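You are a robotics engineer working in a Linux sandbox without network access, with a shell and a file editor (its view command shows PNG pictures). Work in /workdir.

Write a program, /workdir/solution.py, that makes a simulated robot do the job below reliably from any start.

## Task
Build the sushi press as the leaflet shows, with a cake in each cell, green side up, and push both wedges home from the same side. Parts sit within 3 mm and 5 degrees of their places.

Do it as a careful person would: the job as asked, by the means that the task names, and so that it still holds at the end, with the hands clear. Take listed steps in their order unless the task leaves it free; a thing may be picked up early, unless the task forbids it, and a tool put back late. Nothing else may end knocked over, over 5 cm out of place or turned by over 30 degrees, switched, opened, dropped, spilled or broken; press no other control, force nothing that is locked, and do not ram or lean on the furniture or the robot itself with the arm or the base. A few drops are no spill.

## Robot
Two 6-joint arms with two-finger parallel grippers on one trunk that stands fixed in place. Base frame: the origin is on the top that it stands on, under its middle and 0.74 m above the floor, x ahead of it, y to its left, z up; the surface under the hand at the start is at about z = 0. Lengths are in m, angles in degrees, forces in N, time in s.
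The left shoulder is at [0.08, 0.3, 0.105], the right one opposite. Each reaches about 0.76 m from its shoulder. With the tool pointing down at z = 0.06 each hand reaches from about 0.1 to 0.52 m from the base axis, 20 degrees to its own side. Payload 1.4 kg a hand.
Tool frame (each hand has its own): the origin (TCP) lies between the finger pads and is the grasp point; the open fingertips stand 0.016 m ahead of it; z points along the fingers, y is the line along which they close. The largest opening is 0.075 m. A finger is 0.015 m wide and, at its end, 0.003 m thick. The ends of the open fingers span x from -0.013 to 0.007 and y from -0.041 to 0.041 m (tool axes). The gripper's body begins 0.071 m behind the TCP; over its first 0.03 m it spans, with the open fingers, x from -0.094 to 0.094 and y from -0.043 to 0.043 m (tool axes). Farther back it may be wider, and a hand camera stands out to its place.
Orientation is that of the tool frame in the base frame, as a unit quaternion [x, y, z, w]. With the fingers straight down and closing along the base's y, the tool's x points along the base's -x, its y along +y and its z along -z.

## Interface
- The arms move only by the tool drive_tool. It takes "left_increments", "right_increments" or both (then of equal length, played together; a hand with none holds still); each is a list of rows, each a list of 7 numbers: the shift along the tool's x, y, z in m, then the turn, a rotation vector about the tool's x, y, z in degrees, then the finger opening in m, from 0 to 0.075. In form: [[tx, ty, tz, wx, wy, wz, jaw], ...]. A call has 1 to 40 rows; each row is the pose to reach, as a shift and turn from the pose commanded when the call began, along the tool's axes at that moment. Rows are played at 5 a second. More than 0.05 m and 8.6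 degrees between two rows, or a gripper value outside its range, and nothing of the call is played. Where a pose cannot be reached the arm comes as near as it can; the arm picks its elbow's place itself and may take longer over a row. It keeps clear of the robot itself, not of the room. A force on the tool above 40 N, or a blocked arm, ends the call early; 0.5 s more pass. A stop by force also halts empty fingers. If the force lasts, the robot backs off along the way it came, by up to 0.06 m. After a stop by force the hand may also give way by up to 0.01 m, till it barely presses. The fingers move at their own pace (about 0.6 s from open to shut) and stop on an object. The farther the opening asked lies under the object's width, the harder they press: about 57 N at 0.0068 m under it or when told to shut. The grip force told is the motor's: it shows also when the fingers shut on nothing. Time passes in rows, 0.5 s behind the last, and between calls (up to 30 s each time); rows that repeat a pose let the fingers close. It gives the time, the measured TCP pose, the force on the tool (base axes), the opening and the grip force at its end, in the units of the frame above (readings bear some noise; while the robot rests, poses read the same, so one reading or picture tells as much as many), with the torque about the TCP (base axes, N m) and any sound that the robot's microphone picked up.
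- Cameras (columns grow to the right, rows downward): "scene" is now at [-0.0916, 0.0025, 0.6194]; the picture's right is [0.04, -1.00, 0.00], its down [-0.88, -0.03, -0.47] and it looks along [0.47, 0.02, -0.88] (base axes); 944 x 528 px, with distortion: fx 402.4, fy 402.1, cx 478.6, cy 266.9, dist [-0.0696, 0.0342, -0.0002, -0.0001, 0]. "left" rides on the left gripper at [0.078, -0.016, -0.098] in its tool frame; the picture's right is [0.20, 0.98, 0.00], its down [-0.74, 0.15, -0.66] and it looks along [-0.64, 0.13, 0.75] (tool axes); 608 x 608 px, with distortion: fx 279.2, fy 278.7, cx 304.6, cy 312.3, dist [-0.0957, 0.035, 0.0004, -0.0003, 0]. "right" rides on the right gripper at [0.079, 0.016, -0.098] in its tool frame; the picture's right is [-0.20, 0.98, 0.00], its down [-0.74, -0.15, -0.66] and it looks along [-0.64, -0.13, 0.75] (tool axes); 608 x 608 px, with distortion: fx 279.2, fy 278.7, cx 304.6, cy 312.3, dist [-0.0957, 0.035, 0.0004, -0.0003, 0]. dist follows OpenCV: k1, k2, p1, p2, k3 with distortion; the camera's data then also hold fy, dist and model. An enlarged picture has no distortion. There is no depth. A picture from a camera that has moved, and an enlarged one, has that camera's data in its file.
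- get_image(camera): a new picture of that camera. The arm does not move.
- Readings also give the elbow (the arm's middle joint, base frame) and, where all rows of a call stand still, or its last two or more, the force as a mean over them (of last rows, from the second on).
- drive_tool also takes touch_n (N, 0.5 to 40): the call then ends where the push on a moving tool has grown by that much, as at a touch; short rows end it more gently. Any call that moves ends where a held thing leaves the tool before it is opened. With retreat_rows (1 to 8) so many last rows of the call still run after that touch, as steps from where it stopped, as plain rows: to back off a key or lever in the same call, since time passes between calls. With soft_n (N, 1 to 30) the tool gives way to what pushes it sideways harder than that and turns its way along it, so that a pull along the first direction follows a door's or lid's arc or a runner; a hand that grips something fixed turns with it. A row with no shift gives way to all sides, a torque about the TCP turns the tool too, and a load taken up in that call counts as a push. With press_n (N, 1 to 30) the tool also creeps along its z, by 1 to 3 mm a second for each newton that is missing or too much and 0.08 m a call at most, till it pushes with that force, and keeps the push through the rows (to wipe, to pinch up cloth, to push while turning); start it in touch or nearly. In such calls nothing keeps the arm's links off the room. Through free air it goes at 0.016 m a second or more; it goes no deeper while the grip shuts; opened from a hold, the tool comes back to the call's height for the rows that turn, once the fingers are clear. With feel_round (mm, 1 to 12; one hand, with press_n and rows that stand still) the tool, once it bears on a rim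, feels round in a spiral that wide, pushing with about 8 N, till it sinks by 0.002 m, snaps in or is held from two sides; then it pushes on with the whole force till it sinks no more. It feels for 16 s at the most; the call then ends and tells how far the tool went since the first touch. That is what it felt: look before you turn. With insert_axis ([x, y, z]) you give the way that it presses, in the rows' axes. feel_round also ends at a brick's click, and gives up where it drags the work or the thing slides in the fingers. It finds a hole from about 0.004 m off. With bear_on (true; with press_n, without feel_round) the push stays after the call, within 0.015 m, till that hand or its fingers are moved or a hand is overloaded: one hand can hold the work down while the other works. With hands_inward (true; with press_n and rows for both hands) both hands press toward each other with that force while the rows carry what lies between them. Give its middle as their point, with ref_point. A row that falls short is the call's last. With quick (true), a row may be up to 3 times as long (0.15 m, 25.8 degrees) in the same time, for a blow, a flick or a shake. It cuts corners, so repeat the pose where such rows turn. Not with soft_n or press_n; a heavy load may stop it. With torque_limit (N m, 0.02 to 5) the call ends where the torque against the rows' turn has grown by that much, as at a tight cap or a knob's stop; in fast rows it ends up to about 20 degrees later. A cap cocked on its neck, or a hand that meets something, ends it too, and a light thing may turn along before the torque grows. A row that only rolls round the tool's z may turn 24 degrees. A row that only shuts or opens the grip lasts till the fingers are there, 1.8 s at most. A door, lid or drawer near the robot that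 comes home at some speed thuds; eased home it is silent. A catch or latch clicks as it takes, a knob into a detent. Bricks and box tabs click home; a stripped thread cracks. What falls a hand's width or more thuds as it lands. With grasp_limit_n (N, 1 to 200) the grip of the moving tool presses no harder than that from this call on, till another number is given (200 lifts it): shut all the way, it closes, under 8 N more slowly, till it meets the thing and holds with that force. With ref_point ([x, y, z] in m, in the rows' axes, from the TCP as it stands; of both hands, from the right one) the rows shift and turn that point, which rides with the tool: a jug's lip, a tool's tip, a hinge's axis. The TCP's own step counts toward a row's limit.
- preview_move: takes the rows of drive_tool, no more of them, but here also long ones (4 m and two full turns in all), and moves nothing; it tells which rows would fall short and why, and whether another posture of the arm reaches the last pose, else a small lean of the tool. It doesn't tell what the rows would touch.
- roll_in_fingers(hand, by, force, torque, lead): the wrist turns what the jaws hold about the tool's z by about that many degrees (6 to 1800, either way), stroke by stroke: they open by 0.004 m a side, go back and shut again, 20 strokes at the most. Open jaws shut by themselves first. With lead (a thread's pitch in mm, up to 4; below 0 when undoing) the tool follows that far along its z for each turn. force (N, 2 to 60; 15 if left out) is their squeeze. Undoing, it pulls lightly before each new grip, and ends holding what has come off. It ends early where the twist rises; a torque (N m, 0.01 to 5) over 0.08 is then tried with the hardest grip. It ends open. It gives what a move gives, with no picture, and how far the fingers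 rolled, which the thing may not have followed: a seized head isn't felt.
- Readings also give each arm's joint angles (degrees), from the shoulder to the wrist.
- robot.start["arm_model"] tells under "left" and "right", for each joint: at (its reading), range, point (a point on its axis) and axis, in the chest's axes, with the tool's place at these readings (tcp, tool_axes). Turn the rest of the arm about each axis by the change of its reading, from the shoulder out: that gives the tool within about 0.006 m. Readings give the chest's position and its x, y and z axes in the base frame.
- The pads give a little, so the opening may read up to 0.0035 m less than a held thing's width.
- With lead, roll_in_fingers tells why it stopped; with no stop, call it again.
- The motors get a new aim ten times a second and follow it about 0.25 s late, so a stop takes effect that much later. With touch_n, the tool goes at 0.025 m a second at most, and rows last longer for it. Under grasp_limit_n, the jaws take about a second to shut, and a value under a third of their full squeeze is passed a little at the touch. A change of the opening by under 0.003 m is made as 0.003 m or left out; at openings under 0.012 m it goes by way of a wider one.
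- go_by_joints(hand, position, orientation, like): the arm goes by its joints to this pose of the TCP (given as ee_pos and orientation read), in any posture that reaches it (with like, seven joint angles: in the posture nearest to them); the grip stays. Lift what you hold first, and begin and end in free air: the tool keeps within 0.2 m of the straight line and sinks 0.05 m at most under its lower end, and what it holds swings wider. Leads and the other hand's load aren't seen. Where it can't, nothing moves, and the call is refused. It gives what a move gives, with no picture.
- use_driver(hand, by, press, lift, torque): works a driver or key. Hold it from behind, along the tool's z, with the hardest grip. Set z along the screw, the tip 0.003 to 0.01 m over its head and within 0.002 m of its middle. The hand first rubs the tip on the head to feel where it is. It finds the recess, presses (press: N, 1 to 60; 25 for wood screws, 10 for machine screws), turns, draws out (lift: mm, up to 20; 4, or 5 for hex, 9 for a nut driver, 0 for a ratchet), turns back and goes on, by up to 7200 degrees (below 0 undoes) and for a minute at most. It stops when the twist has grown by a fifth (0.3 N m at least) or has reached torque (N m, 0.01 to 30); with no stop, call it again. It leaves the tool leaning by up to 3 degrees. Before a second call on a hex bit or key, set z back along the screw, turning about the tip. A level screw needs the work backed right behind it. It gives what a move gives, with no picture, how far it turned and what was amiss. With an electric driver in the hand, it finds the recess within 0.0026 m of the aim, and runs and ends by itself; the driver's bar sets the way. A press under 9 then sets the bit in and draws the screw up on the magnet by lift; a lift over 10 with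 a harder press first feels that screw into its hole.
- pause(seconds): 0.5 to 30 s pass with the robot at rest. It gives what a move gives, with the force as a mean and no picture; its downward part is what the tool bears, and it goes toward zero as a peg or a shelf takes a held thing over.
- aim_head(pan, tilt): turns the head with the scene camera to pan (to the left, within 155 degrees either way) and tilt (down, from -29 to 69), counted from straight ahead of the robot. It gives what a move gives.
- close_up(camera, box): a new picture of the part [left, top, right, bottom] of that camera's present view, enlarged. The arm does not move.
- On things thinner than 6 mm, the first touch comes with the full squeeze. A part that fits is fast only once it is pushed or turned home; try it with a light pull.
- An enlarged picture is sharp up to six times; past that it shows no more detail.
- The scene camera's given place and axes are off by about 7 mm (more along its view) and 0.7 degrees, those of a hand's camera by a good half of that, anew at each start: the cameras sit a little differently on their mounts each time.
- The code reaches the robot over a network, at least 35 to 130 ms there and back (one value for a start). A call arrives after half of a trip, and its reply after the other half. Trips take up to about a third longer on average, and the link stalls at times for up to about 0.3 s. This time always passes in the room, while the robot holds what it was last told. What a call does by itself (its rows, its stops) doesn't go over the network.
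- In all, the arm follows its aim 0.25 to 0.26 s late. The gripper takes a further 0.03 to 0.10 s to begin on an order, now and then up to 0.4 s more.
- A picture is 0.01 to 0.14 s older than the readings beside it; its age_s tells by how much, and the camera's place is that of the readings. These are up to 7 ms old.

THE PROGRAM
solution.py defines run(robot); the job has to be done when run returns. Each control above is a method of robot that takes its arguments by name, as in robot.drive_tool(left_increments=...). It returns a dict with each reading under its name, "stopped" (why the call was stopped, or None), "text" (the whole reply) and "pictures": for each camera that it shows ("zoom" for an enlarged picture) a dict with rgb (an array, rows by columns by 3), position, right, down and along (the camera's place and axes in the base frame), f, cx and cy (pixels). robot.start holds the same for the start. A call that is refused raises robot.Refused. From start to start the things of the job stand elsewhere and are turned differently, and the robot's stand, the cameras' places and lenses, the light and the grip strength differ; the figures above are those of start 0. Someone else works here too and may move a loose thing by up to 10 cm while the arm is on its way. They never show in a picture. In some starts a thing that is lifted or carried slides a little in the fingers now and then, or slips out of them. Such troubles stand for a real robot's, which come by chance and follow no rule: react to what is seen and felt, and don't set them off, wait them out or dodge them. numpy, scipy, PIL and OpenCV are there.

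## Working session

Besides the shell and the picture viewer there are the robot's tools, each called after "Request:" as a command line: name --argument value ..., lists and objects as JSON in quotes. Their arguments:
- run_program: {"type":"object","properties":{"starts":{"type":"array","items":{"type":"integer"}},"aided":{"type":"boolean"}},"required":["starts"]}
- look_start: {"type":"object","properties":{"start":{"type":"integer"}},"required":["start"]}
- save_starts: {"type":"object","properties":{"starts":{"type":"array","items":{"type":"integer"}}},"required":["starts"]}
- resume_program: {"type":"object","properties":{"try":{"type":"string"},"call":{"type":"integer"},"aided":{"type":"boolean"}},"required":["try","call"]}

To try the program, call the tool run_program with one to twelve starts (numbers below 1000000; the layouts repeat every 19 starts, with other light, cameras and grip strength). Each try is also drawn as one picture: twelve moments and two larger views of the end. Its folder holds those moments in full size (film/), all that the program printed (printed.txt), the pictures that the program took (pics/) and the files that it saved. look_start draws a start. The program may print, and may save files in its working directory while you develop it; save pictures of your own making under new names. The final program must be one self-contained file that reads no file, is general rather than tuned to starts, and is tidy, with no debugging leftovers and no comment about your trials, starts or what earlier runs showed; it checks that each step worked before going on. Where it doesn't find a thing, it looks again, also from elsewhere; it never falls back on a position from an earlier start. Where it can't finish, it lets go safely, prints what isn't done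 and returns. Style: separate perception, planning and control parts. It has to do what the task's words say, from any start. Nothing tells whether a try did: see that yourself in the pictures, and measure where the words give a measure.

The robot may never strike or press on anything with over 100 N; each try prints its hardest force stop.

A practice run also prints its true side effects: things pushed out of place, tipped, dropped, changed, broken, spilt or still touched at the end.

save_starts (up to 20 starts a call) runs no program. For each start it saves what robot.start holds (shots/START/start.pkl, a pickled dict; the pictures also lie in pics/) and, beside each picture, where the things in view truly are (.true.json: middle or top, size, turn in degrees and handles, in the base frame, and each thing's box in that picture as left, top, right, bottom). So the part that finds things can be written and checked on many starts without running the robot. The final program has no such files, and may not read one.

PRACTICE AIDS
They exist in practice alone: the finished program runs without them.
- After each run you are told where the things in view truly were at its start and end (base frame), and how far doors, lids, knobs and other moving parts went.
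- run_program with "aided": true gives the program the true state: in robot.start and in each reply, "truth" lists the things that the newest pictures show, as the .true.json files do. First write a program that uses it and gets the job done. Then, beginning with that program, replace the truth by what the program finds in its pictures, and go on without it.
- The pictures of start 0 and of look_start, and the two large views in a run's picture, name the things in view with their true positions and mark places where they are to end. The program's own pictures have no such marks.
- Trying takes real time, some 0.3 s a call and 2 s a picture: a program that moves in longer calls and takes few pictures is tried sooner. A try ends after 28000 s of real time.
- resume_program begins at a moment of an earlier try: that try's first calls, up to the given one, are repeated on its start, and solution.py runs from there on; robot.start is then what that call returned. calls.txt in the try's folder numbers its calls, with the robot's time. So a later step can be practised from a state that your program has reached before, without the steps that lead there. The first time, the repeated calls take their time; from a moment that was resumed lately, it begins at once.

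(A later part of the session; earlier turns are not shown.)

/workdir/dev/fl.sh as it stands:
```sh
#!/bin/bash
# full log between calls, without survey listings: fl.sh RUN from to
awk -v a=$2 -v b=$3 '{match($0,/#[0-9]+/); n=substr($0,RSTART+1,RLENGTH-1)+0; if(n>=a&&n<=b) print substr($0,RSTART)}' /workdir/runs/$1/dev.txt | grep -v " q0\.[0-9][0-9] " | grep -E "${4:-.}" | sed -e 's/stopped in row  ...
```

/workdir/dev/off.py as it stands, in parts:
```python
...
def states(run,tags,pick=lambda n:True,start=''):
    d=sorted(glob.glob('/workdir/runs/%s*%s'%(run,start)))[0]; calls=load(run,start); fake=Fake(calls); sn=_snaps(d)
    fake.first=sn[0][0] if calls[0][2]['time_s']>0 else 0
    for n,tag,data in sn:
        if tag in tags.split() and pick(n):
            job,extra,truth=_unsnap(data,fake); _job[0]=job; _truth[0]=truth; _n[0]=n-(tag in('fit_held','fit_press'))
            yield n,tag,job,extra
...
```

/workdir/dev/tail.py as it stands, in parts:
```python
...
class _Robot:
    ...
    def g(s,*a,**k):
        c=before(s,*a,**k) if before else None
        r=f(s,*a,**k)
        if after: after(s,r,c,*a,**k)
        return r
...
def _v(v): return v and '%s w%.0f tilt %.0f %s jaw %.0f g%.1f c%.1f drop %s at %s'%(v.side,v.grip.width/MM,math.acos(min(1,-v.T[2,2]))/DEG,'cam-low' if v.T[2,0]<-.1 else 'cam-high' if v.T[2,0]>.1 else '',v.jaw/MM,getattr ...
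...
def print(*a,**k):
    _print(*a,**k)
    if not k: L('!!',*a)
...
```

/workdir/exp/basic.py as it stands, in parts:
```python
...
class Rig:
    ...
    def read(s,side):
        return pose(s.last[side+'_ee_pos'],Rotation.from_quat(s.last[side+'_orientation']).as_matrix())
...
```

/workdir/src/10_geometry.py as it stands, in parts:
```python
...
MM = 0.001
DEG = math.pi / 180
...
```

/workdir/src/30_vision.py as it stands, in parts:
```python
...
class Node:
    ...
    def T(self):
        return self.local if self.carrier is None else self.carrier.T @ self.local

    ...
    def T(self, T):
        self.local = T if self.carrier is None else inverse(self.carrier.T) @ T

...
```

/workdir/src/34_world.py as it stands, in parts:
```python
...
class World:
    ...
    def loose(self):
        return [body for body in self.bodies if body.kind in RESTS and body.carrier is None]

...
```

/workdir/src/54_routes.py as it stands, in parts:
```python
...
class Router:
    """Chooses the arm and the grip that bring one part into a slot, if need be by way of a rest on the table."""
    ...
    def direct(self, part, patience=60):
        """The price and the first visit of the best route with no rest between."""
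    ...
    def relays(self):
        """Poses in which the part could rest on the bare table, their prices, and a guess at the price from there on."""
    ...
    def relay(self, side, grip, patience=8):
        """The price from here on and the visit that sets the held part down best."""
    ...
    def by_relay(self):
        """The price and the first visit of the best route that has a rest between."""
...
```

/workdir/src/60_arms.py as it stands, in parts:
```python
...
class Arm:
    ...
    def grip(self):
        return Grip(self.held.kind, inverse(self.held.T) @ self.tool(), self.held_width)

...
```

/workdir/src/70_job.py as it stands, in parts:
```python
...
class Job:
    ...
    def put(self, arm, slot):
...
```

```bash
cd /workdir && cat runs/029_start3/printed.txt | head -20; grep -n "PICK\|!!" runs/029_start3/dev.txt | tail -22 | cut -c1-160
```

```text
The middle cake stuck short of its place.
right wedge: the wedge has slipped from the fingers.
Not in place: left wedge, right wedge.
JUDGE FAIL right cake [-56.  -2.   0.] t0; left wedge [ 0. -6.  1.] t6; right wedge [-244.   -6.    1.] t6 wedges -5.8 -5.8
24: 169  114 #29 PICK far long wall left w10 tilt 15 cam-low jaw 28 g2.0 c0.0 drop None at [266.4 253.5  48.5] 
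55: 230  214 #68 PICK near long wall left w10 tilt 15 cam-low jaw 28 g0.6 c0.0 drop None at [324.9 309.   48.2] 
77: 269  261 #93 PICK left end wall left w10 tilt 30 cam-low jaw 28 g2.7 c0.0 drop None at [517.9 381.6  44.5] 
101: 302  303 #118 PICK right end wall right w10 tilt 15 cam-low jaw 28 g1.7 c0.0 drop None at [213.7 145.1  34.3] 
125: 338  367 #146 PICK left divider left w6 tilt 15 cam-low jaw 24 g0.6 c0.0 drop None at [426.  337.8  41.5] 
153: 376  425 #177 PICK right divider left w6 tilt 30 cam-low jaw 24 g0.6 c0.0 drop None at [424.2 277.7  41.8] 
185: 414  467 #206 PICK middle cake right w45 tilt 17 cam-low jaw 63 g1.8 c0.0 drop None at [ 470.1 -339.9   34.2] 
202: 457  523 #229 !! The middle cake stuck short of its place.
217: 496  549 #243 PICK left cake right w50 tilt 15 cam-low jaw 68 g1.6 c0.0 drop None at [ 392.  -367.1   37.5] 
245: 560  612 #274 PICK right cake right w50 tilt 29 cam-low jaw 68 g2.1 c0.0 drop None at [ 154.2 -191.9   33.7] 
272: 622  673 #304 PICK lid right w16 tilt 15 cam-low jaw 42 g1.1 c0.0 drop None at [ 317.7 -305.4   52.7] 
292: 655  722 #328 PICK bar right w30 tilt 30 cam-low jaw 48 g1.1 c0.9 drop None at [ 263.9 -486.7   20.1] 
322: 704  780 #360 PICK left wedge left w14 tilt 15 cam-low jaw 26 g0.7 c0.3 drop None at [224.7   8.   22. ] 
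348: 745  835 #388 PICK right wedge right w14 tilt 37 cam-high jaw 32 g0.6 c0.0 drop None at [ 156.4 -395.2   35.7] 
350: 759  860 #395 PICK right wedge right w14 tilt 40 cam-high jaw 32 g0.9 c1.2 drop None at [ 158.  -393.1   36.5] 
364: 784  897 #415 PICK right wedge left w14 tilt 0  jaw 32 g0.6 c0.0 drop None at [196.4   6.4  22. ] 
379: 817  956 #440 PICK right wedge left w14 tilt 0  jaw 32 g0.6 c0.0 drop None at [197.2  10.9  24. ] 
393: 839  999 #462 PICK right wedge left w8 tilt 60 cam-low jaw 26 g2.6 c0.5 drop None at [222.  -37.2  57.3] 
395: 847 1009 #467 PICK right wedge right w14 tilt 1  jaw 32 g0.6 c0.0 drop None at [225.8 -40.8  24. ] 
406: 867 1055 #486 !! right wedge: the wedge has slipped from the fingers.
407: 871 1066 #489 !! Not in place: left wedge, right wedge.
409: 872 1066 #490 !! JUDGE FAIL right cake [-56.  -2.   0.] t0; left wedge [ 0. -6.  1.] t6; right wedge [-244.   -6.    1.] t6 wedges -5.8 -5.8
```

```bash
cd /workdir && sed -n 30,117p src/34_world.py
```

```text
        """How the body lies against its place: the shift of its middle in the base's frame, and its turn."""
        T = self.pose_for(base, body)
        return (body.middle() - apply(T, body.shape.centre)) @ base.T[:3, :3], distance(T, body.T)[1]

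    def holds(self, base, body, plays=PLAY):
        """Whether the body shows in its place, within the play that the press leaves it."""
        offset, angle = self.offset(base, body)
        shifts, degrees = plays.get(self.kind, ((2, 2, 2), 4))
        return body.kind == self.kind and (np.abs(offset) < np.multiply(shifts, MM)).all() and angle < degrees * DEG

    def has_taken(self, base, body):
        """The same, but a wedge need only be in its post."""
        return self.holds(base, body, {**PLAY, 'wedge': ((4, 20, 5), 14)})


def leaflet_slots():
    sides = (('left', -1), ('right', 1))
    return ([Slot(f'{name} long wall', 'long wall', (0, s * GROOVE_Y, SLAB_TOP), False, 18, 6)
             for name, s in (('far', 1), ('near', -1))]
            + [Slot(f'{name} {kind}', kind, (s * x, 0, FLOOR_TOP), True, 46, 19.4, (0, 4, 8, 12))
               for kind, x in (('end wall', END_WALL_X), ('divider', DIVIDER_X)) for name, s in sides]
            + [Slot(f'{name} cake', 'cake', (s * CELL_PITCH, 0, FLOOR_TOP), False, 46, 38, (25, 28, 31))
               for name, s in (('middle', 0),) + sides]
            + [Slot('lid', 'lid', (0, 0, 58), False, 17, 8), Slot('bar', 'bar', (0, 0, 96), False, 54, 46)]
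            + [Slot(f'{name} wedge', 'wedge', (s * POST_X, WEDGE_Y, 109.8), False, 46, 34, (3.5,), unit((0, -1, 0.06)))
               for name, s in sides])


FLOOR = Shape([block(both(2000), both(2000), (-500, 0))])
# Round the press's own part of the table nothing is looked at: the arms keep off the wall and high above the sides.
WORK_ZONE = np.array([(-0.40, 0.34), (-0.62, 0.62)])
SURROUNDINGS = Shape([block((370, 900), both(1500), (0, 900))]
                     + [block(xs, (s * 625, s * 1500), (0, top)) for s in (-1, 1) for xs, top in (((-900, 400), 110), ((20, 400), 300))])


class World:
    """The things found so far. Parts in the press ride on its base, and a held part rides on the hand's camera."""

    def __init__(self):
        self.bodies, self.slots, self.home, self.lost_at = [], leaflet_slots(), None, None

    def of_kind(self, *kinds):
        return [body for body in self.bodies if body.kind in kinds]

    @property
    def base(self):
        return self.of_kind('base')[0]

    def press(self):
        return [self.base] + [slot.body for slot in self.slots if slot.body]

    def loose(self):
        return [body for body in self.bodies if body.kind in RESTS and body.carrier is None]

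    def missing(self, kinds):
        return {kind: COUNTS[kind] - len(self.of_kind(kind)) for kind in kinds if len(self.of_kind(kind)) < COUNTS[kind]}

    def forget(self, body):
        self.bodies.remove(body)
        self.lost_at = body.middle()

    def on_press(self, body):
        """Whether a loose part lies on the press or in it."""
        points = apply(inverse(self.base.T) @ body.T, body.shape.face_points)
        return ((np.abs(points[:, :2]) < self.base.shape.high[:2]).all(1) & (points[:, 2] > SLAB_TOP * MM)).mean() > 0.3

    def zone(self):
        return WORK_ZONE + self.home[:2, None]

    def ground(self, without=None):
        return Ground(b for b in self.of_kind(*BOARDS) + self.press() if b is not without)

    def unfinished(self):
        return [slot for slot in self.slots if not (slot.body and slot.holds(self.base, slot.body))]

    def seat(self, slot, body):
        body.ride_on(self.base)
        body.T, slot.body = slot.pose_for(self.base, body), body

    def obstacles(self, without=None):
        nodes = [Node(np.eye(4), FLOOR), Node(np.eye(4), ROBOT_STAND)]
        if self.home is not None:
            nodes.append(Node(pose(self.home), SURROUNDINGS))
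        for board in self.of_kind('mould board'):
            nodes.append(Node(max((board.T @ turn(Z, k * 90 * DEG) for k in range(4)), key=lambda T: T[0, 0]), RACKS))
        return nodes + [Node(body.T, LEAFLET_STAND) if body.kind == 'leaflet' else body
                        for body in self.bodies if body is not without]
```

```bash
cd /workdir && W=170 dev/fl.sh 029_start3 386 490 | grep -v "drive" | head -90
```

```text
#388 press left True 0.54/540 cam moved [0.8 0.1 0.4 -0.1 0. -0.3]
#388 seated True 0.71/180 [-0.4 -5.8 0.6] TRUE [0. -5.8 1.3] 5.9 deg err [-0.1 -3.7 -0.6] yaw -91/-90 tilt 6/6
#388 PICK right wedge right w14 tilt 37 cam-high jaw 32 g0.6 c0.0 at [156.4 -395.2 35.7] 
#395 loose wedge True 0.44/228 moved [-0.4 4.9 -2.6 11.8 -4.3 -0.8] cam [-0.8 -0.7 0.2 0.2 0.1 0. ] err [-7.3 -5.1 4.3] yaw -102/-101 tilt 5/17
#395 PICK right wedge right w14 tilt 40 cam-high jaw 32 g0.9 c1.2 at [158. -393.1 36.5] 
#397 loose wedge True 0.40/225 moved [0.8 1.8 -2.3 8.8 -4.2 0.6] cam [0. -0.1 0. -0.1 0.1 0. ] err [-6.9 -5.3 1.9] yaw -103/-101 tilt 15/17
#399 feel_to left 0.6 [0.4 0.1 0.4] 0.4 deg
#400 feel_to left 0.4 [0.2 0.1 0.2] 0.2 deg
#402 shut 40.0 w 13.3 N 33.6
#404 held True 0.81/65 moved [0.2 -0.3 -0.3 -0.3 0.2 0.4] w 13.3 err [-6.5 -4.8 1.3] yaw -103/-102 tilt 15/18
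#405 check True 0.64/2908 [0. 0. 0. 0. 0. 0.]
#405 PUT right w14 tilt 45 cam-low jaw 30 g0.0 c1.8 at [202.5 -5.2 17.8]
#410 held True 0.76/68 moved [-0.2 0.1 0.1 0. -0.1 0.1] w 13.3 err [-1.3 -1.4 -0.7] yaw 30/30 tilt 90/91
#413 feel_to left 2.1 [0. 0.3 2. ] 0.3 deg
#415 PICK right wedge left w14 tilt 0 jaw 32 g0.6 c0.0 at [196.4 6.4 22. ] 
#422 loose wedge True 0.22/268 moved [-1.8 0.1 -0.1 -0.3 0.7 -0.1] cam [0.4 -0.6 -0.3 0. -0.1 0.1] err [-2.4 -2.1 0.2] yaw 30/30 tilt 90/90
#424 feel_to left 0.8 [-0.6 0.2 0.5] 0.3 deg
#425 feel_to left 0.7 [-0.4 0.4 -0.4] 0.3 deg
#427 shut 40.0 w 13.3 N 34.5
#429 held True 0.67/226 moved [-0.7 -0.2 -0.8 -0.3 -0.7 -0.2] w 13.3 err [-2.2 -2. 1.1] yaw 31/31 tilt 89/90
#430 check True 0.00/0 [0. 0. 0. 0. 0. 0.]
#430 PUT left w14 tilt 1 jaw 30 g0.0 c0.6 at [196.6 9.4 19.4]
#434 held True 0.73/208 moved [0. -0.1 -0. 0.1 -0. -0.2] w 13.3 err [-1.8 -4.4 1.3] yaw 120/120 tilt 90/91
#438 feel_to left 3.8 [-0.9 0.9 3.5] 0.3 deg
#440 PICK right wedge left w14 tilt 0 jaw 32 g0.6 c0.0 at [197.2 10.9 24. ] 
#445 loose wedge True 0.43/350 moved [0.6 0.1 0.4 -0.2 -0.2 -0.2] cam [-0.2 -0.1 0.4 0. -0.2 -0.1] err [-1.8 -4.2 0.1] yaw 120/120 tilt 90/90
#447 feel_to left 0.8 [0. 0.7 0.5] 0.1 deg
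#448 feel_to left 0.9 [-0.2 0.7 0.5] 0.1 deg
#450 shut 40.0 w 13.0 N 35.1
#452 held True 0.74/118 moved [0.1 0.2 0.1 0. 0.1 0. ] w 13.0 err [-1.4 -3.8 -0.2] yaw 120/120 tilt 90/90
#453 check True 0.00/0 [0. 0. 0. 0. 0. 0.]
#453 PUT left w14 tilt 0 jaw 30 g0.0 c0.0 at [226.5 -39.9 24.2]
#457 held True 0.72/121 moved [-0. -0. -0. 0.1 0. -0. ] w 13.0 err [-1.3 -3.4 0. ] yaw -120/-120 tilt 90/91
#460 feel_to left 2.2 [-0.1 -0.1 2.2] 0.4 deg
#462 PICK right wedge left w8 tilt 60 cam-low jaw 26 g2.6 c0.5 at [222. -37.2 57.3] 
#467 loose wedge True 0.40/295 moved [1.1 0.2 0.6 1.1 0.3 0.1] cam [0.8 0.2 -0.6 0. -0.1 -0.1] err [-2.2 -4.5 0. ] yaw -120/-120 tilt 91/90
#467 PICK right wedge right w14 tilt 1 jaw 32 g0.6 c0.0 at [225.8 -40.8 24. ] 
#475 loose wedge True 0.24/323 moved [-0.9 -0.2 0.8 -1.1 -0.7 0.2] cam [-0.6 0.2 0.2 -0. -0. -0.1] err [-2.4 -3.3 -0. ] yaw -121/-120 tilt 90/90
#477 feel_to left 0.9 [0.5 -0.7 -0.2] 0.4 deg
#478 feel_to left 1.0 [0.9 -0.1 0.3] 0.4 deg
#480 shut 40.0 w 13.0 N 35.5
#482 held True 0.72/108 moved [-1.2 -0.1 -0.2 0. -0.3 -0.2] w 13.0 err [-1.4 -3.6 0. ] yaw -120/-120 tilt 90/90
#483 check True 0.64/1346 [0. 0. 0. 0. 0. 0.]
#483 PUT right w14 tilt 0 jaw 30 g0.0 c0.0 at [124.9 -45.8 23.6]
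#486 !! right wedge: the wedge has slipped from the fingers.
#489 !! Not in place: left wedge, right wedge.
#489 end
#490 !! JUDGE FAIL right cake [-56. -2. 0.] t0; left wedge [0. -6. 1.] t6; right wedge [-244. -6. 1.] t6 wedges -5.8 -5.8
```

```bash
cd /workdir && cat src/52_grips.py src/54_routes.py
```

```text
# ======================================================================================
# Planning: ways to hold each kind of part
# ======================================================================================
WIDEST = 75 * MM
PAD = pose((1.5 * MM, 0, 8 * MM))
OFF_PAD = inverse(PAD)
PAD_SPACING = 2.0
PAD_POINTS = MM * np.array([(x, 0, z) for z in np.arange(-9, 16, PAD_SPACING)
                            for x in np.arange(6, -18 + 0.875 * max(z, 0), -PAD_SPACING)])


def cross_wall_pinches(thickness):
    return [(1, thickness, 0, [(x, 0, 30) for x in (0, -8, 8, -16, 16, -46, 46)] + [(x, 0, 7) for x in (0, -14, 14)]),
            (2, 38, 0.5, [(x, 0, 19) for x in (0, -17, 17, -44, 44)]),
            (0, 54.8, 2, [(0, 0, 6)])]


# Pairs of opposite faces: their axis, their distance, a price for using them, and points midway between them (mm).
PINCHES = {'long wall': [(1, 10, 0, [(x, 0, z) for x in (0, -56, 56) for z in (36, 8)]),
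                         (2, 44, 1, [(x, 0, 22) for x in (0, -56, 56)]),
                         (0, 48.8, 1, [(x, 0, 38) for x in (0, -56, 56)]),
                         (0, 11.4, 1, [(x, 0, 38) for x in (-97.3, 97.3)])],
           'end wall': cross_wall_pinches(10),
           'divider': cross_wall_pinches(6),
           'cake': [(1, 50, 0, [(x, 0, z) for x in (0, -13, 13) for z in (23, 8)]),
                    (0, 45, 0, [(0, y, z) for y in (0, -15, 15) for z in (23, 8)]),
                    (2, 29.8, 1, [(0, 0, 14.9), (0, -15, 14.9), (0, 15, 14.9), (-18, 0, 14.9), (18, 0, 14.9)])],
           'lid': [(1, 15.8, 0, [(x, 0, 35) for x in (0, -25, 25, -50, 50)]),
                   (1, 29.6, 0.5, [(x, 0, 25) for x in (0, -40, 40, -72, 72)]),
                   (1, 54.4, 1, [(x, 0, 9) for x in (0, -56, 56)]),
                   (2, 38, 1, [(x, 0, 19) for x in (0, -50, 50)]),
                   (0, 48.8, 1, [(0, y, 8) for y in (-20, 20)])],
           'bar': [(1, 30, 0, [(x, 0, 8) for x in (0, -20, 20, -40, 40, -65, 65, -90, 90)]),
                   (2, 14, 1, [(x, y, 7) for x in (0, -50, 50) for y in (-8, 8)])],
           'wedge': [(0, 13.8, 0, [(0, y, z) for y in (-19, -24) for z in (11, 15)]),
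                     (2, 19.9, 0, [(0, -19, 9.95)]),
                     (0, 8, 1, [(0, 4, 7), (0, 18, 6)]),
                     (1, 60, 1, [(0, 0, 5)])]}


class Grip:
    """The tool's pose in a part's frame, and the part's width between the pads."""

    def __init__(self, kind, T, width):
        self.kind, self.T, self.width, self.gaps = kind, T, width, {}

    def own_gap(self, jaw, mount):
        """The gap between the opened hand and the part itself."""
        if jaw not in self.gaps:
            self.gaps[jaw] = PART_SPACES[self.kind].gap(hand_clouds(self.T, jaw, mount))
        return self.gaps[jaw]


class Pinch(Grip):
    """A planned grip on a pair of faces, with a price for how poorly it holds.

    A cake, which bears only a light squeeze, asks for more of the pads and for a grip nearer its middle.
    The hand may come askew (lean and twist, about its x and z); the part then turns as the pads close, into `square`.
    """

    def __init__(self, kind, faces, square, askew=(0.0, 0.0)):
        axis, width, price = faces[:3]
        super().__init__(kind, square @ PAD @ turn(X, askew[0]) @ turn(Z, askew[1]) @ OFF_PAD if any(askew) else square, width * MM)
        self.faces, self.square, self.askew = faces, square, np.array(askew)
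        self.attitude = tuple(np.round(square[:3, 1:3].ravel(), 2))
        shape, points = SHAPES[kind], apply(self.T, PAD_POINTS)
        closing = self.T[:3, 1] / self.T[axis, 1]
        points = points + np.outer(square[axis, 3] - points[:, axis], closing)
        inset = (width / 2 - 1.2) * MM * closing
        held = points[(shape.material_at(points + inset) >= 0) & (shape.material_at(points - inset) >= 0)]
        area, self.cost = len(held) * PAD_SPACING ** 2, math.inf
        if area >= 24 and np.abs(askew).max() < 38 * DEG:
            lever = np.linalg.norm(held.mean(0) - shape.face_points.mean(0))
            good_area, good_lever = (300, 11 * MM) if kind == 'cake' else (110, 45 * MM)
            self.cost = (price + max(good_area / area, 0.5) + (lever / good_lever) ** 2
                         + (askew[0] / (20 * DEG)) ** 2 + (askew[1] * shape.radius / (15 * MM)) ** 2)

    def varied(self, rng, scale):
        x, z, spin, lean, twist = rng.normal(size=5) * scale * (5 * MM, 2 * MM, 7 * DEG, 10 * DEG, 12 * DEG)
        return Pinch(self.kind, self.faces, self.square @ PAD @ shift(x, 0, z) @ turn(Y, spin) @ OFF_PAD, self.askew + (lean, twist))


@functools.cache
def grips_of(kind):
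    """The square grips of a kind of part in which the pads cover enough of it, and their poses as one array."""
    grips = []
    for faces in PINCHES[kind]:
        y, u, v = np.roll(np.eye(3), -faces[0], 0)
        for anchor, angle, depth in itertools.product(faces[3], np.arange(0, 360, 15) * DEG, (-8, -5, -2, 1, 4)):
            z = math.cos(angle) * u + math.sin(angle) * v
            grips += [Pinch(kind, faces, frame((np.array(anchor) + depth * z) * MM, z, closing) @ OFF_PAD) for closing in (y, -y)]
    grips = [grip for grip in grips if grip.cost < math.inf]
    return grips, np.array([grip.T for grip in grips])


PART_SPACES = {kind: Space([Node(np.eye(4), SHAPES[kind])]) for kind in PINCHES}
PART_CLOUDS = {kind: Cloud(skin(SHAPES[kind].solids, 6 * MM)) for kind in PINCHES}


# ======================================================================================
# Planning: the route of a part into its slot
# ======================================================================================
PARKED = {side: np.array([115 * s, 5, 5, 75, 0, 0]) * DEG for side, s in zip(SIDES, (1, -1))}
TIGHTEST, STEEPEST, FIRST_LIFT, RELAY_PRICE = 0.8 * MM, 62 * DEG, 15 * MM, 4.0
TAKING_CLEARANCES = (1.3, 2.5, 4, 6, 9, 13)
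HAND_CORNERS = np.vstack([FINGERS[1].corners, FINGERS[-1].corners, PALM.corners, [(0.1, 0, -0.1)]])


def arm_nodes(calibration, q, jaw):
    links = calibration.links(q)
    return [Node(links[k], shape) for k, shape in LINKS.items()] + hand_nodes(links[-1], jaw, calibration.mount())


def tightness(gap):
    return 3 * max(0.0, 1 - gap / (6 * MM)) ** 2 if gap >= TIGHTEST else math.inf


def hand_bottom(T):
    return (T[..., 2, :3] @ HAND_CORNERS.T).min(-1) + T[..., 2, 3]


def strain(calibration, poses, *shifts):
    """A price for tool poses, and the same shifted, by their lean and how near they bring the joints to their ends."""
    lean = np.arccos(np.clip(-poses[:, 2, 2], -1, 1))
    price, upright = np.full(len(poses), np.inf), lean < STEEPEST
    margin = np.min([joint_margin(calibration.rough_joints(pose(offset) @ poses[upright]))
                     for offset in (np.zeros(3),) + shifts], axis=0)
    price[upright] = np.where(margin > 2.5 * DEG, np.maximum(10 * DEG - margin, 0) / (4 * DEG), np.inf)
    return price + (lean / (50 * DEG)) ** 2


def finite_order(prices):
    order = np.argsort(prices, kind='stable')
    return order[np.isfinite(prices[order])]


class Visit:
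    """A stop of a hand at a part: the part's pose, the jaws' opening, and the shift that takes the open hand clear."""

    def __init__(self, side, grip, part, jaw, away, cost):
        self.side, self.grip, self.part, self.jaw, self.away, self.cost = side, grip, part, jaw, away, cost
        self.T, self.drop = part @ grip.T, None


class Router:
    """Chooses the arm and the grip that bring one part into a slot, if need be by way of a rest on the table."""

    def __init__(self, world, calibrations, body, slot):
        self.world, self.calibrations, self.body, self.slot = world, calibrations, body, slot
        self.grips, self.grip_poses = grips_of(body.kind)
        self.grip_costs = np.array([grip.cost for grip in self.grips])
        for T in body.failed_grips:
            self.grip_costs += 3 * np.exp(-np.linalg.norm((self.grip_poses - T) @ PAD[:, 3], axis=1) / (12 * MM))
        self.spaces = {side: Space(world.obstacles(without=body) + arm_nodes(calibrations[other], PARKED[other], WIDEST))
                       for side, other in (SIDES, SIDES[::-1])}
        self.way = world.base.T[:3, :3] @ slot.way
        self.seat_strains = {side: np.min([strain(calibrations[side], T @ self.grip_poses, (slot.clear - slot.drops[0]) * self.way)
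                                           for T in slot.poses(world.base, slot.drops[0])], axis=0) for side in SIDES}
        self.seats, self.onwards = {}, {}

    def visit(self, side, grip, part, clearances, care=0.4):
        """The best way for the open hand to and from a part; None if there is none. Care weighs the gap to the part."""
        calibration, T, options = self.calibrations[side], part @ grip.T, []
        q = calibration.rough_joints(T)
        for clearance in clearances:
            jaw = min(grip.width + 2 * clearance * MM, WIDEST)
            own = grip.own_gap(jaw, calibration.mount())
            if own < TIGHTEST:
                continue
            mover = Mover(calibration, self.spaces[side], jaw)
            gap = mover.gap(q)
            if gap < TIGHTEST:
                break
            options.append((care * tightness(own) + tightness(gap) - 0.01 * clearance, care * tightness(own), gap, mover))
            if own > 8 * MM:
                break
        if not options:
            return None
        _, price, gap, mover = min(options, key=lambda option: option[0])
        height = max(apply(part, self.body.shape.corners)[:, 2].max() - hand_bottom(T) + 12 * MM, 25 * MM)
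        best = None
        for away in (height * Z, min(height / -T[2, 2], 70 * MM) * -T[:3, 2]):
            least = min([gap] + [mover.gap(calibration.rough_joints(moved(T, share * away))) for share in (1, 0.6, 0.3)])
            if price + tightness(least) < (best.cost - 0.2 if best else math.inf):
                best = Visit(side, grip, part, mover.jaw, away, price + tightness(least))
            if least > gap - 0.5 * MM:
                break
        return best

    def take(self, side, grip, part):
        return self.visit(side, grip, part, TAKING_CLEARANCES, 1.0)

    def seat(self, side, grip):
        """The best way to let the part go in its slot, priced with the arm's strain; None if there is none."""
        if (side, grip) not in self.seats:
            calibration, slot, best = self.calibrations[side], self.slot, None
            shut = Mover(calibration, self.spaces[side], grip.width)
            for drop in slot.drops:
                for part in slot.poses(self.world.base, drop):
                    T, out = part @ grip.T, (slot.clear - drop) * self.way
                    price = strain(calibration, T[None], out)[0] + (drop - slot.drops[0]) / (5 * MM)
                    visit = price < (best.cost if best else math.inf) and self.visit(side, grip, part, (1.8, 3, 5))
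                    if visit:
                        coming = min(shut.gap(calibration.rough_joints(moved(T, share * out))) for share in (1, 0.5))
                        visit.cost, visit.drop = visit.cost + price + tightness(coming + 1 * MM), drop
                        best = visit if visit.cost < (best.cost if best else math.inf) else best
            self.seats[side, grip] = best
        return self.seats[side, grip]

    def take_strains(self, side, part):
        poses = part @ self.grip_poses
        above = hand_bottom(poses) > apply(part, self.body.shape.corners)[:, 2].min()
        return np.where(above, strain(self.calibrations[side], poses, FIRST_LIFT * Z) + self.grip_costs, np.inf)

    def direct(self, part, patience=60):
        """The price and the first visit of the best route with no rest between."""
        rough = np.array([self.take_strains(side, part) for side in SIDES])
        total = rough + [self.seat_strains[side] for side in SIDES]
        best, chosen = math.inf, None
        for k, i in zip(*np.unravel_index(finite_order(total.ravel()), total.shape)):
            if total[k, i] > best - 0.5 or patience < 0:
                break
            patience -= 1 if chosen else 0.1
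            take = self.take(SIDES[k], self.grips[i], part)
            seat = take and total[k, i] + take.cost < best and self.seat(SIDES[k], self.grips[i])
            if seat and rough[k, i] + take.cost + seat.cost < best:
                best, chosen = rough[k, i] + take.cost + seat.cost, take
        return best, chosen

    def _room(self, points):
        """How far points are from everything on the table."""
        cell, corner = 5 * MM, self.world.zone()[:, 0]
        free = np.zeros(np.ceil(np.ptp(self.world.zone(), axis=1) / cell).astype(int), np.uint8)
        free[1:-1, 1:-1] = 1
        feet = [Node(pose(foot), LINKS[0]) for foot in ARM_FOOT.values()]
        for node in self.world.obstacles(without=self.body)[1:] + feet:
            for solid in node.shape.solids:
                outline = np.round((apply(node.T, solid.corners)[:, :2] - corner) / cell).astype(np.int32)
                cv2.fillConvexPoly(free, cv2.convexHull(np.ascontiguousarray(outline[:, ::-1])), 0)
        cells = np.clip(np.round((points[..., :2] - corner) / cell).astype(int), 0, np.array(free.shape) - 1)
        return cv2.distanceTransform(free, cv2.DIST_L2, 3)[cells[..., 0], cells[..., 1]] * cell

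    def relays(self):
        """Poses in which the part could rest on the bare table, their prices, and a guess at the price from there on."""
        shape, (low, high) = self.body.shape, self.world.zone()[1]
        spots = [(x, y, 0) for x in np.arange(0.09, 0.5, 0.035) for y in np.arange(low + 0.12, high - 0.1, 0.05)]
        places = np.array([pose(spot) @ turn(Z, yaw) for spot in spots for yaw in np.arange(0, 360, 30) * DEG])
        poses, prices, onwards = [], [], []
        for rest, turns in RESTS[self.body.kind]:
            T = lying(self.body.kind, rest)
            size = np.ptp(apply(T, shape.corners), axis=0)
            outline = apply(T, shape.face_points[:60]) @ np.swapaxes(places[:, :3, :3], 1, 2) + places[:, None, :3, 3]
            room = self._room(outline).min(1)
            here, room = places[room > 18 * MM] @ T, room[room > 18 * MM]
            onward = self._onward_guess(T, here)
            remote = np.linalg.norm(here[:, :2, 3] - (0.19, self.world.home[1] / 2), axis=1)
            stranded = 16 + 10 * turns + 15 * remote
            for flip in symmetries(self.body.kind):
                poses.append(here @ flip)
                prices.append(RELAY_PRICE + 0.25 * size[2] / size[:2].min() + 2 * np.maximum(1 - room / (45 * MM), 0) + 3 * remote)
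                onwards.append(np.minimum(onward, stranded))
        poses, prices = np.concatenate(poses), np.concatenate(prices)
        for T in self.body.rested:
            alike = np.abs((poses[:, :3, :3] * T[:3, :3]).sum(1)).min(1) > math.cos(40 * DEG)
            prices = prices + 8 * (alike & (np.linalg.norm(poses[:, :3, 3] - T[:3, 3], axis=1) < 0.08))
        return poses, prices, np.concatenate(onwards)

    def _onward_guess(self, rest, parts):
        """For parts that all lie as `rest` does: the price of the direct route, were nothing in the way of taking them."""
        held, guess = rest @ self.grip_poses, np.full(len(parts), np.inf)
        usable = (hand_bottom(held) > 1.5 * MM) & (-held[:, 2, 2] > math.cos(STEEPEST))
        for side in SIDES:
            served = set()
            for i in finite_order(np.where(usable, self.grip_costs + self.seat_strains[side], np.inf))[:150]:
                grip = self.grips[i]
                if grip.attitude not in served and self.seat(side, grip):
                    served.add(grip.attitude)
                    price = grip.cost + self.seat(side, grip).cost
                    guess = np.minimum(guess, price + strain(self.calibrations[side], parts @ grip.T, 30 * MM * Z))
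        return guess

    def relay_guesses(self, side, grip):
        poses, prices, onwards = self.relays
        usable = np.nonzero(poses[:, 2, :3] @ grip.T[:3, 2] < -math.cos(STEEPEST))[0]
        tools, guesses = poses[usable] @ grip.T, np.full(len(poses), np.inf)
        guesses[usable] = np.where(hand_bottom(tools) > TIGHTEST, strain(self.calibrations[side], tools, 30 * MM * Z), np.inf)
        return guesses + prices + onwards

    def relay(self, side, grip, patience=8):
        """The price from here on and the visit that sets the held part down best."""
        poses, _, onwards = self.relays
        guesses, best, chosen = self.relay_guesses(side, grip), math.inf, None
        for j in finite_order(guesses):
            if guesses[j] > best - 1.5 or patience < 0:
                break
            patience -= 1 if chosen else 0.2
            put = self.visit(side, grip, poses[j], (1.8, 3, 5, 8))
            if put:
                if j not in self.onwards:
                    self.onwards[j] = min(self.direct(poses[j], 10)[0], onwards[j] + 5)
                price = guesses[j] - onwards[j] + put.cost + self.onwards[j]
                if price < best:
                    best, chosen = price, put
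        return best, chosen

    def by_relay(self):
        """The price and the first visit of the best route that has a rest between."""
        options, best, chosen = [], math.inf, None
        for side in SIDES:
            rough, served = self.take_strains(side, self.body.T), {}
            for i in finite_order(rough)[:400]:
                grip = self.grips[i]
                known = served.get(grip.attitude, (math.inf,))[0]
                take = rough[i] < known - 0.5 and self.take(side, grip, self.body.T)
                if take and rough[i] + take.cost < known:
                    served[grip.attitude] = rough[i] + take.cost, take
            options += [(price + self.relay_guesses(side, take.grip).min(initial=math.inf), price, take)
                        for price, take in served.values()]
        for guess, price, take in sorted(options, key=lambda option: option[0])[:5]:
            if guess < best - 1.5:
                total = price + self.relay(take.side, take.grip)[0]
                best, chosen = (total, take) if total < best else (best, chosen)
        return best, chosen

    def improvise(self):
        """For a part that no listed grip takes well: varies the grips, skewing them too, till one has room."""
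        rng, part, ranked = np.random.default_rng(0), self.body.T, []
        upright = [grip for grip in self.grips if (part @ grip.T)[2, 2] < -0.45]
        for scale, count in ((1.7, 1500), (1, 250), (0.7, 200), (0.5, 200), (0.3, 150), (0.2, 150)):
            parents = [(side, grip) for _, side, grip in ranked[:12]] or list(itertools.product(SIDES, upright))
            for i in rng.integers(len(parents), size=count):
                side, grip = parents[i][0], parents[i][1].varied(rng, scale)
                ranked.append((self._shortfall(side, grip), side, grip))
            ranked.sort(key=lambda entry: entry[0])
        takes = [(price, self.take(side, grip, part)) for price, side, grip in ranked[:30] if price < math.inf]
        return min(((price + take.cost, take) for price, take in takes if take), key=lambda t: t[0], default=(0, None))[1]

    def _shortfall(self, side, grip):
        """The price of taking the part with a grip, which goes on rising where the hand would collide."""
        calibration, T = self.calibrations[side], self.body.T @ grip.T
        price = grip.cost + strain(calibration, T[None], 2 * FIRST_LIFT * Z)[0]
        for clearance in TAKING_CLEARANCES if price < math.inf else ():
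            jaw = min(grip.width + 2 * clearance * MM, WIDEST)
            if grip.own_gap(jaw, calibration.mount()) > 2 * MM:
                gap = Mover(calibration, self.spaces[side], jaw).gap(calibration.rough_joints(T))
                return price + 2 * tightness(max(gap, TIGHTEST)) + max(TIGHTEST - gap, 0) / (0.4 * MM)
        return math.inf

    def guess(self):
        """A quick guess at the price of the route."""
        return min([3 * RELAY_PRICE] + [(self.take_strains(side, self.body.T) + self.seat_strains[side]).min() for side in SIDES])

    def next_visit(self, side, grip):
        """Where the held part goes: into the slot or, if that is too hard with this grip, onto the table."""
        seat = self.seat(side, grip)
        if seat and seat.cost < 2.5 * RELAY_PRICE:
            return seat
        price, put = self.relay(side, grip)
        return seat if seat and seat.cost < price else put


def choose_part(world, calibrations, slot):
    """The router of the loose part that is best for the slot, and the visit that takes it; None if none can be taken."""
    bodies = [body for body in world.loose() if body.kind == slot.kind]
    bodies = [body for body in bodies if world.on_press(body)] or bodies
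    slots = [slot] + [s for s in world.slots if s.kind == slot.kind and s is not slot and not s.body]
    routers = [[Router(world, calibrations, body, s) for s in slots] for body in bodies]
    guesses = [[router.guess() for router in row] for row in routers]
    order = sorted(itertools.permutations(range(len(bodies))), key=lambda p: sum(guesses[i][k] for k, i in enumerate(p)))
    for router in dict.fromkeys(routers[p[0]][0] for p in order if p):
        price, visit = router.direct(router.body.T)
        if price > 2.5 * RELAY_PRICE:
            price, visit = min((price, visit), router.by_relay(), key=lambda route: route[0])
        if visit is None or visit.cost > 3.5:
            rival = router.improvise()
            visit = rival if rival and (visit is None or rival.cost < visit.cost - 1) else visit
        if visit:
            return router, visit
    return None



def wedge_squeeze(world, calibrations, slot, further=0.0):
    """The visit in which one finger bears on the back of a post while the other pushes the wedge to its depth, or further.

    The opening then sets the depth, which the arm alone could not do as finely. The hand stands a little
    short, so that the finger behind the post is sure to touch it.
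    """
    base, visits = world.base.T, []
    home, away, space = base @ slot.local, 30 * MM * Z, Space(world.obstacles(without=slot.body))
    for lean, price in ((12, 0), (9, 1), (16, 1)):
        along, closing = apply(turn(X, lean * DEG), np.array([-Z, Y]))
        tip = np.array([slot.local[0, 3], POST_HALF[1] * MM, POST_SHOULDER * MM]) + 8 * MM * along
        jaw = (tip[1] - slot.local[1, 3] - SHAPES['wedge'].low[1] - further) / closing[1]
        pads = tip - (jaw / 2 + 1.3 * MM) * closing - 8 * MM * along
        for side, sign, sway in itertools.product(SIDES, (1, -1), (0, 15, -15, 30, -30)):
            T = base @ frame(pads, along, sign * closing) @ shift(z=4 * MM) @ turn(Y, sway * DEG) @ shift(z=-4 * MM) @ OFF_PAD
            cost = price + abs(sway) / 10 + strain(calibrations[side], T[None], away)[0]
            if cost < math.inf:
                cost += tightness(Mover(calibrations[side], space, WIDEST).gap(calibrations[side].rough_joints(T)))
            visits.append(Visit(side, Grip('wedge', inverse(home) @ T, jaw), home, WIDEST, away, cost))
    return min(visits, key=lambda visit: visit.cost)
```

```bash
cd /workdir && cat dev/off.py; sed -n 1,108p src/24_shapes.py | grep -n "RESTS" -A12 | head -40; sed -n 1,108p src/24_shapes.py | grep -n "wedge" | head
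```

```text
# offline access to the snapshots of a run with the present code
import sys,os,glob,pickle; sys.path.insert(0,'/workdir')
os.environ['REPLAY']='1'; os.makedirs('/tmp/off',exist_ok=True); os.system('rm -rf /tmp/off/ov'); os.chdir('/tmp/off')
for f in sorted(glob.glob('/workdir/src/*.py'))+['/workdir/dev/tail.py']: exec(compile(open(f).read(),f,'exec'))
from dev.pics import *; from dev.tile import tile
_SNAP[0]=False; _log=sys.stdout
class Fake:
    def __init__(s,calls): s.calls=calls
    def close_up(s,**kw):
        _n[0]+=1; c=s.calls[_n[0]-s.first]; assert c[0]=='close_up',c[0]
        return dict(c[2],pictures={'zoom':pic(c)})
    class Refused(Exception): pass
def states(run,tags,pick=lambda n:True,start=''):
    d=sorted(glob.glob('/workdir/runs/%s*%s'%(run,start)))[0]; calls=load(run,start); fake=Fake(calls); sn=_snaps(d)
    fake.first=sn[0][0] if calls[0][2]['time_s']>0 else 0
    for n,tag,data in sn:
        if tag in tags.split() and pick(n):
            job,extra,truth=_unsnap(data,fake); _job[0]=job; _truth[0]=truth; _n[0]=n-(tag in('fit_held','fit_press'))
            yield n,tag,job,extra
def show(files,cols=4,scale=.62): cv2.imwrite('/workdir/dev/a.png',tile([cv2.imread(f) for f in files],cols,scale))
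84:WALL_RESTS = [(UPRIGHT, 0), (ON_FACE, 2), (ON_END, 1), (OVERTURNED, 2)]
85:RESTS = {'long wall': WALL_RESTS, 'end wall': WALL_RESTS, 'divider': WALL_RESTS,
86-         'cake': [(UPRIGHT, 0), (ON_FACE, 1), (ON_END, 1), (OVERTURNED, 2)],
87:         'lid': WALL_RESTS + [(turn(X, 131 * DEG), 3)],
88-         'bar': [(UPRIGHT, 0), (ON_FACE, 2)],
89-         'wedge': [(UPRIGHT, 0), (ON_END, 1), (inverse(ON_END), 1), (turn(Y, math.pi), 2), (ON_FACE, 1)]}
90-COUNTS = {'base': 1, 'mould board': 1, 'cake board': 1, 'long wall': 2, 'lid': 1, 'bar': 1, 'cake': 3,
91-          'end wall': 2, 'divider': 2, 'wedge': 2}
92-
93-
94-@functools.cache
95-def squashed_cake(axis, share):
96-    """A cake that the fingers have squeezed to that share of its width along one axis."""
97-    cake, scale = SHAPES['cake'], np.where(np.arange(3) == axis, share, 1.0)
98-    solids = [Solid((cake.centre + (solid.corners - cake.centre) * scale) / MM, solid.material) for solid in cake.solids]
99-    return Shape(solids, 2 * MM, cake.crispness)
52:def wedge_solids():
74:          'wedge': Shape(wedge_solids(), 1 * MM),
89:         'wedge': [(UPRIGHT, 0), (ON_END, 1), (inverse(ON_END), 1), (turn(Y, math.pi), 2), (ON_FACE, 1)]}
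91:          'end wall': 2, 'divider': 2, 'wedge': 2}
```

```bash
cd /workdir && cat > dev/rw.py <<'EOF'
exec(open('/workdir/dev/off.py').read())
def desc(T): return 'up=%s at %s yaw %.0f'%(np.round(T[2,:3],1),T[:3,3]/MM,math.atan2(T[1,0],T[0,0])/DEG)
for n,tag,job,extra in states('029','pick put',lambda n:n>=395,'start3'):
    w=job.world; slot=extra[-1]
    t=time.time()
    if tag=='put':
        arm=extra[0]; r=Router(w,job.calibrations,arm.held,slot); g=arm.grip()
        seat=r.seat(arm.side,g); p,put=r.relay(arm.side,g)
        print(n,'put grip z',g.T[:3,2],'y',g.T[:3,1],'seat',seat and seat.cost,'relay %.1f'%p,desc(put.part),'onw',{int(k):round(v,1) for k,v in r.onwards.items()},'guess',[round(r.relays[2][k],1) for k in r.onwards],'%.0fs'%(time.time()-t))
    else:
        b=[b for b in w.loose() if b.kind=='wedge'][0]; r=Router(w,job.calibrations,b,slot)
        d=r.direct(b.T); rl=r.by_relay()
        print(n,'pick',desc(b.T),'direct %.1f'%d[0],_v(d[1]),'| relay %.1f'%rl[0],_v(rl[1]),'%.0fs'%(time.time()-t))
EOF
python3 dev/rw.py
```

```text
395 pick up=[0.  0.1 1. ] at [ 171.5 -396.4   12.4] yaw -102 direct inf None | relay 41.2 right w14 tilt 40 cam-high jaw 32 g0.9 c1.2 drop None at [ 158.  -393.1   36.5] 2s
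   2  860 #395 !! 395 pick up=[0.  0.1 1. ] at [ 171.5 -396.4   12.4] yaw -102 direct inf None | relay 41.2 right w14 tilt 40 cam-high jaw 32 g0.9 c1.2 drop None at [ 158.  -393.1   36.5] 2s
404 put grip z [ 0.  -0.7 -0.7] y [-1. -0.  0.] seat None relay 38.9 up=[0. 1. 0.] at [190.   16.9  30. ] yaw 30 onw {4111: np.float64(31.2), 4110: np.float64(31.2), 4121: np.float64(31.2), 3941: np.float64(31.4), 3930: np.float64(31.5)} guess [np.float64(26.2), np.float64(26.2), np.float64(26.2), np.float64(26.4), np.float64(26.5)] 1s
   3  874 #404 !! 404 put grip z [ 0.  -0.7 -0.7] y [-1. -0.  0.] seat None relay 38.9 up=[0. 1. 0.] at [190.   16.9  30. ] yaw 30 onw {4111: np.float64(31.2), 4110: np.float64(31.2), 4121: np.float64(31.2), 3941: np.float64(31.4), 3930: np.float64(31.5)} guess [np.float64(26.2), np.float64(26.2), np.float64(26.2), np.float64(26.4), np.float64(26.5)] 1s
415 pick up=[-0.  1. -0.] at [190.2  17.2  30. ] yaw 30 direct inf None | relay 36.7 left w14 tilt 0  jaw 32 g0.6 c0.0 drop None at [196.4   6.4  22. ] 2s
   5  897 #415 !! 415 pick up=[-0.  1. -0.] at [190.2  17.2  30. ] yaw 30 direct inf None | relay 36.7 left w14 tilt 0  jaw 32 g0.6 c0.0 drop None at [196.4   6.4  22. ] 2s
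429 put grip z [-0. -1. -0.] y [ 1. -0.  0.] seat None relay 36.8 up=[0. 1. 0.] at [186.4   3.3  30. ] yaw 120 onw {4114: np.float64(31.1), 4113: np.float64(31.1), 4121: np.float64(31.2), 4120: np.float64(31.2), 3940: np.float64(31.3), 3939: np.float64(31.3), 3941: np.float64(31.4), 4293: np.float64(31.5), 4115: np.float64(31.1)} guess [np.float64(26.1), np.float64(26.1), np.float64(26.2), np.float64(26.2), np.float64(26.3), np.float64(26.3), np.float64(26.4), np.float64(26.5), np.float64(26.1)] 1s
   6  936 #429 !! 429 put grip z [-0. -1. -0.] y [ 1. -0.  0.] seat None relay 36.8 up=[0. 1. 0.] at [186.4   3.3  30. ] yaw 120 onw {4114: np.float64(31.1), 4113: np.float64(31.1), 4121: np.float64(31.2), 4120: np.float64(31.2), 3940: np.float64(31.3), 3939: np.float64(31.3), 3941: np.float64(31.4), 4293: np.float64(31.5), 4115: np.float64(31.1)} guess [np.float64(26.1), np.float64(26.1), np.float64(26.2), np.float64(26.2), np.float64(26.3), np.float64(26.3), np.float64(26.4), np.float64(26.5), np.float64(26.1)] 1s
440 pick up=[ 0.  1. -0.] at [185.5   4.1  30. ] yaw 120 direct inf None | relay 37.9 left w14 tilt 0  jaw 32 g0.6 c0.0 drop None at [197.2  10.9  24. ] 2s
   8  956 #440 !! 440 pick up=[ 0.  1. -0.] at [185.5   4.1  30. ] yaw 120 direct inf None | relay 37.9 left w14 tilt 0  jaw 32 g0.6 c0.0 drop None at [197.2  10.9  24. ] 2s
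452 put grip z [-0. -1. -0.] y [-1.  0.  0.] seat None relay 37.4 up=[0. 1. 0.] at [238.6 -46.7  30. ] yaw -120 onw {4286: np.float64(32.1), 4285: np.float64(32.1), 3800: np.float64(32.3), 4404: np.float64(32.3), 4403: np.float64(32.3)} guess [np.float64(27.1), np.float64(27.1), np.float64(27.3), np.float64(27.3), np.float64(27.3)] 1s
   9  980 #452 !! 452 put grip z [-0. -1. -0.] y [-1.  0.  0.] seat None relay 37.4 up=[0. 1. 0.] at [238.6 -46.7  30. ] yaw -120 onw {4286: np.float64(32.1), 4285: np.float64(32.1), 3800: np.float64(32.3), 4404: np.float64(32.3), 4403: np.float64(32.3)} guess [np.float64(27.1), np.float64(27.1), np.float64(27.3), np.float64(27.3), np.float64(27.3)] 1s
462 pick up=[ 0.  1. -0.] at [238.5 -46.8  30. ] yaw -120 direct inf None | relay 11.3 left w8 tilt 60 cam-low jaw 26 g2.6 c0.5 drop None at [222.  -37.2  57.3] 2s
  11  999 #462 !! 462 pick up=[ 0.  1. -0.] at [238.5 -46.8  30. ] yaw -120 direct inf None | relay 11.3 left w8 tilt 60 cam-low jaw 26 g2.6 c0.5 drop None at [222.  -37.2  57.3] 2s
467 pick up=[ 0.  1. -0.] at [237.5 -47.5  30.2] yaw -120 direct inf None | relay 38.0 right w14 tilt 1  jaw 32 g0.6 c0.0 drop None at [225.8 -40.8  24. ] 2s
  13 1009 #467 !! 467 pick up=[ 0.  1. -0.] at [237.5 -47.5  30.2] yaw -120 direct inf None | relay 38.0 right w14 tilt 1  jaw 32 g0.6 c0.0 drop None at [225.8 -40.8  24. ] 2s
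482 put grip z [-0. -1.  0.] y [-1.  0. -0.] seat None relay 37.4 up=[0. 1. 0.] at [125.  -31.8  30. ] yaw 0 onw {3794: np.float64(32.1), 3795: np.float64(32.2), 4086: np.float64(32.3), 4097: np.float64(32.3), 4374: np.float64(32.2)} guess [np.float64(27.1), np.float64(27.2), np.float64(27.3), np.float64(27.3), np.float64(27.2)] 1s
  14 1047 #482 !! 482 put grip z [-0. -1.  0.] y [-1.  0. -0.] seat None relay 37.4 up=[0. 1. 0.] at [125.  -31.8  30. ] yaw 0 onw {3794: np.float64(32.1), 3795: np.float64(32.2), 4086: np.float64(32.3), 4097: np.float64(32.3), 4374: np.float64(32.2)} guess [np.float64(27.1), np.float64(27.2), np.float64(27.3), np.float64(27.3), np.float64(27.2)] 1s
```

```bash
cd /workdir; cat dev/cg.py | head -40; ls runs
```

```text
exec(open('/workdir/dev/off.py').read())
_log=open('/dev/null','w')
import re
for d in sorted(sum((glob.glob('/workdir/runs/%s*'%r) for r in sys.argv[1:]),[])):
    txt=open(d+'/dev.txt').read().split('\n'); sn=_snaps(d)
    calls=load(d.split('/')[-1]); first=sn[0][0] if calls[0][2]['time_s']>0 else 0
    for i,l in enumerate(txt):
        if "shut {'grasp_limit_n': " in l and float(re.search(r"n': ([\d.]+)",l)[1])<7:
            n=int(re.search(r'#(\d+)',l)[1]); s=[x for x in sn if x[0]<=n and x[1]=='fit_loose'][-1]
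            job,(arm,body),tr=_unsnap(s[2],None)
            p=[x for x in txt[:i] if 'PICK' in x][-1]; rep=calls[n-first][2]; arm.rig.readings.update(rep); arm.update(arm._told_tool())
            G=inverse(body.T)@arm.tool(); tip=apply(G,np.array([(7,0,16),(-4,0,16)])*MM)/MM
            nxt=[x for x in txt[i:] if '!!' in x or 'seated' in x][0]
            ws=[round(calls[k-first][2][arm.side+'_gripper_width']/MM,1) for k in range(n-1,n+2) if calls[k-first][0]=='drive_tool']
            _print(d[-10:],n,'tips x',tip[:,0].round(),'z',tip[:,2].round(),'ax',np.abs(G[:3,1]).argmax(),ws,'N',rep[arm.side+'_gripper_force'],nxt.split('#')[1][:52] if '!!' in nxt else 'ok')
002_start3
003_start10
004_start3
005_start6
006_start6
007_start6
008_start6
009_start0
010_start1
011_start1
012_start1
013_start1
014_start1
015_start1
016_start1
017_start1
018_start1
019_start1
020_start1
021_start1
022_start1
023_start1
024_start1
025_start1
026_start2
026_start4
027_start4
027_start5
027_start6
028_start4
029_start0
029_start1
029_start3
029_start4
```

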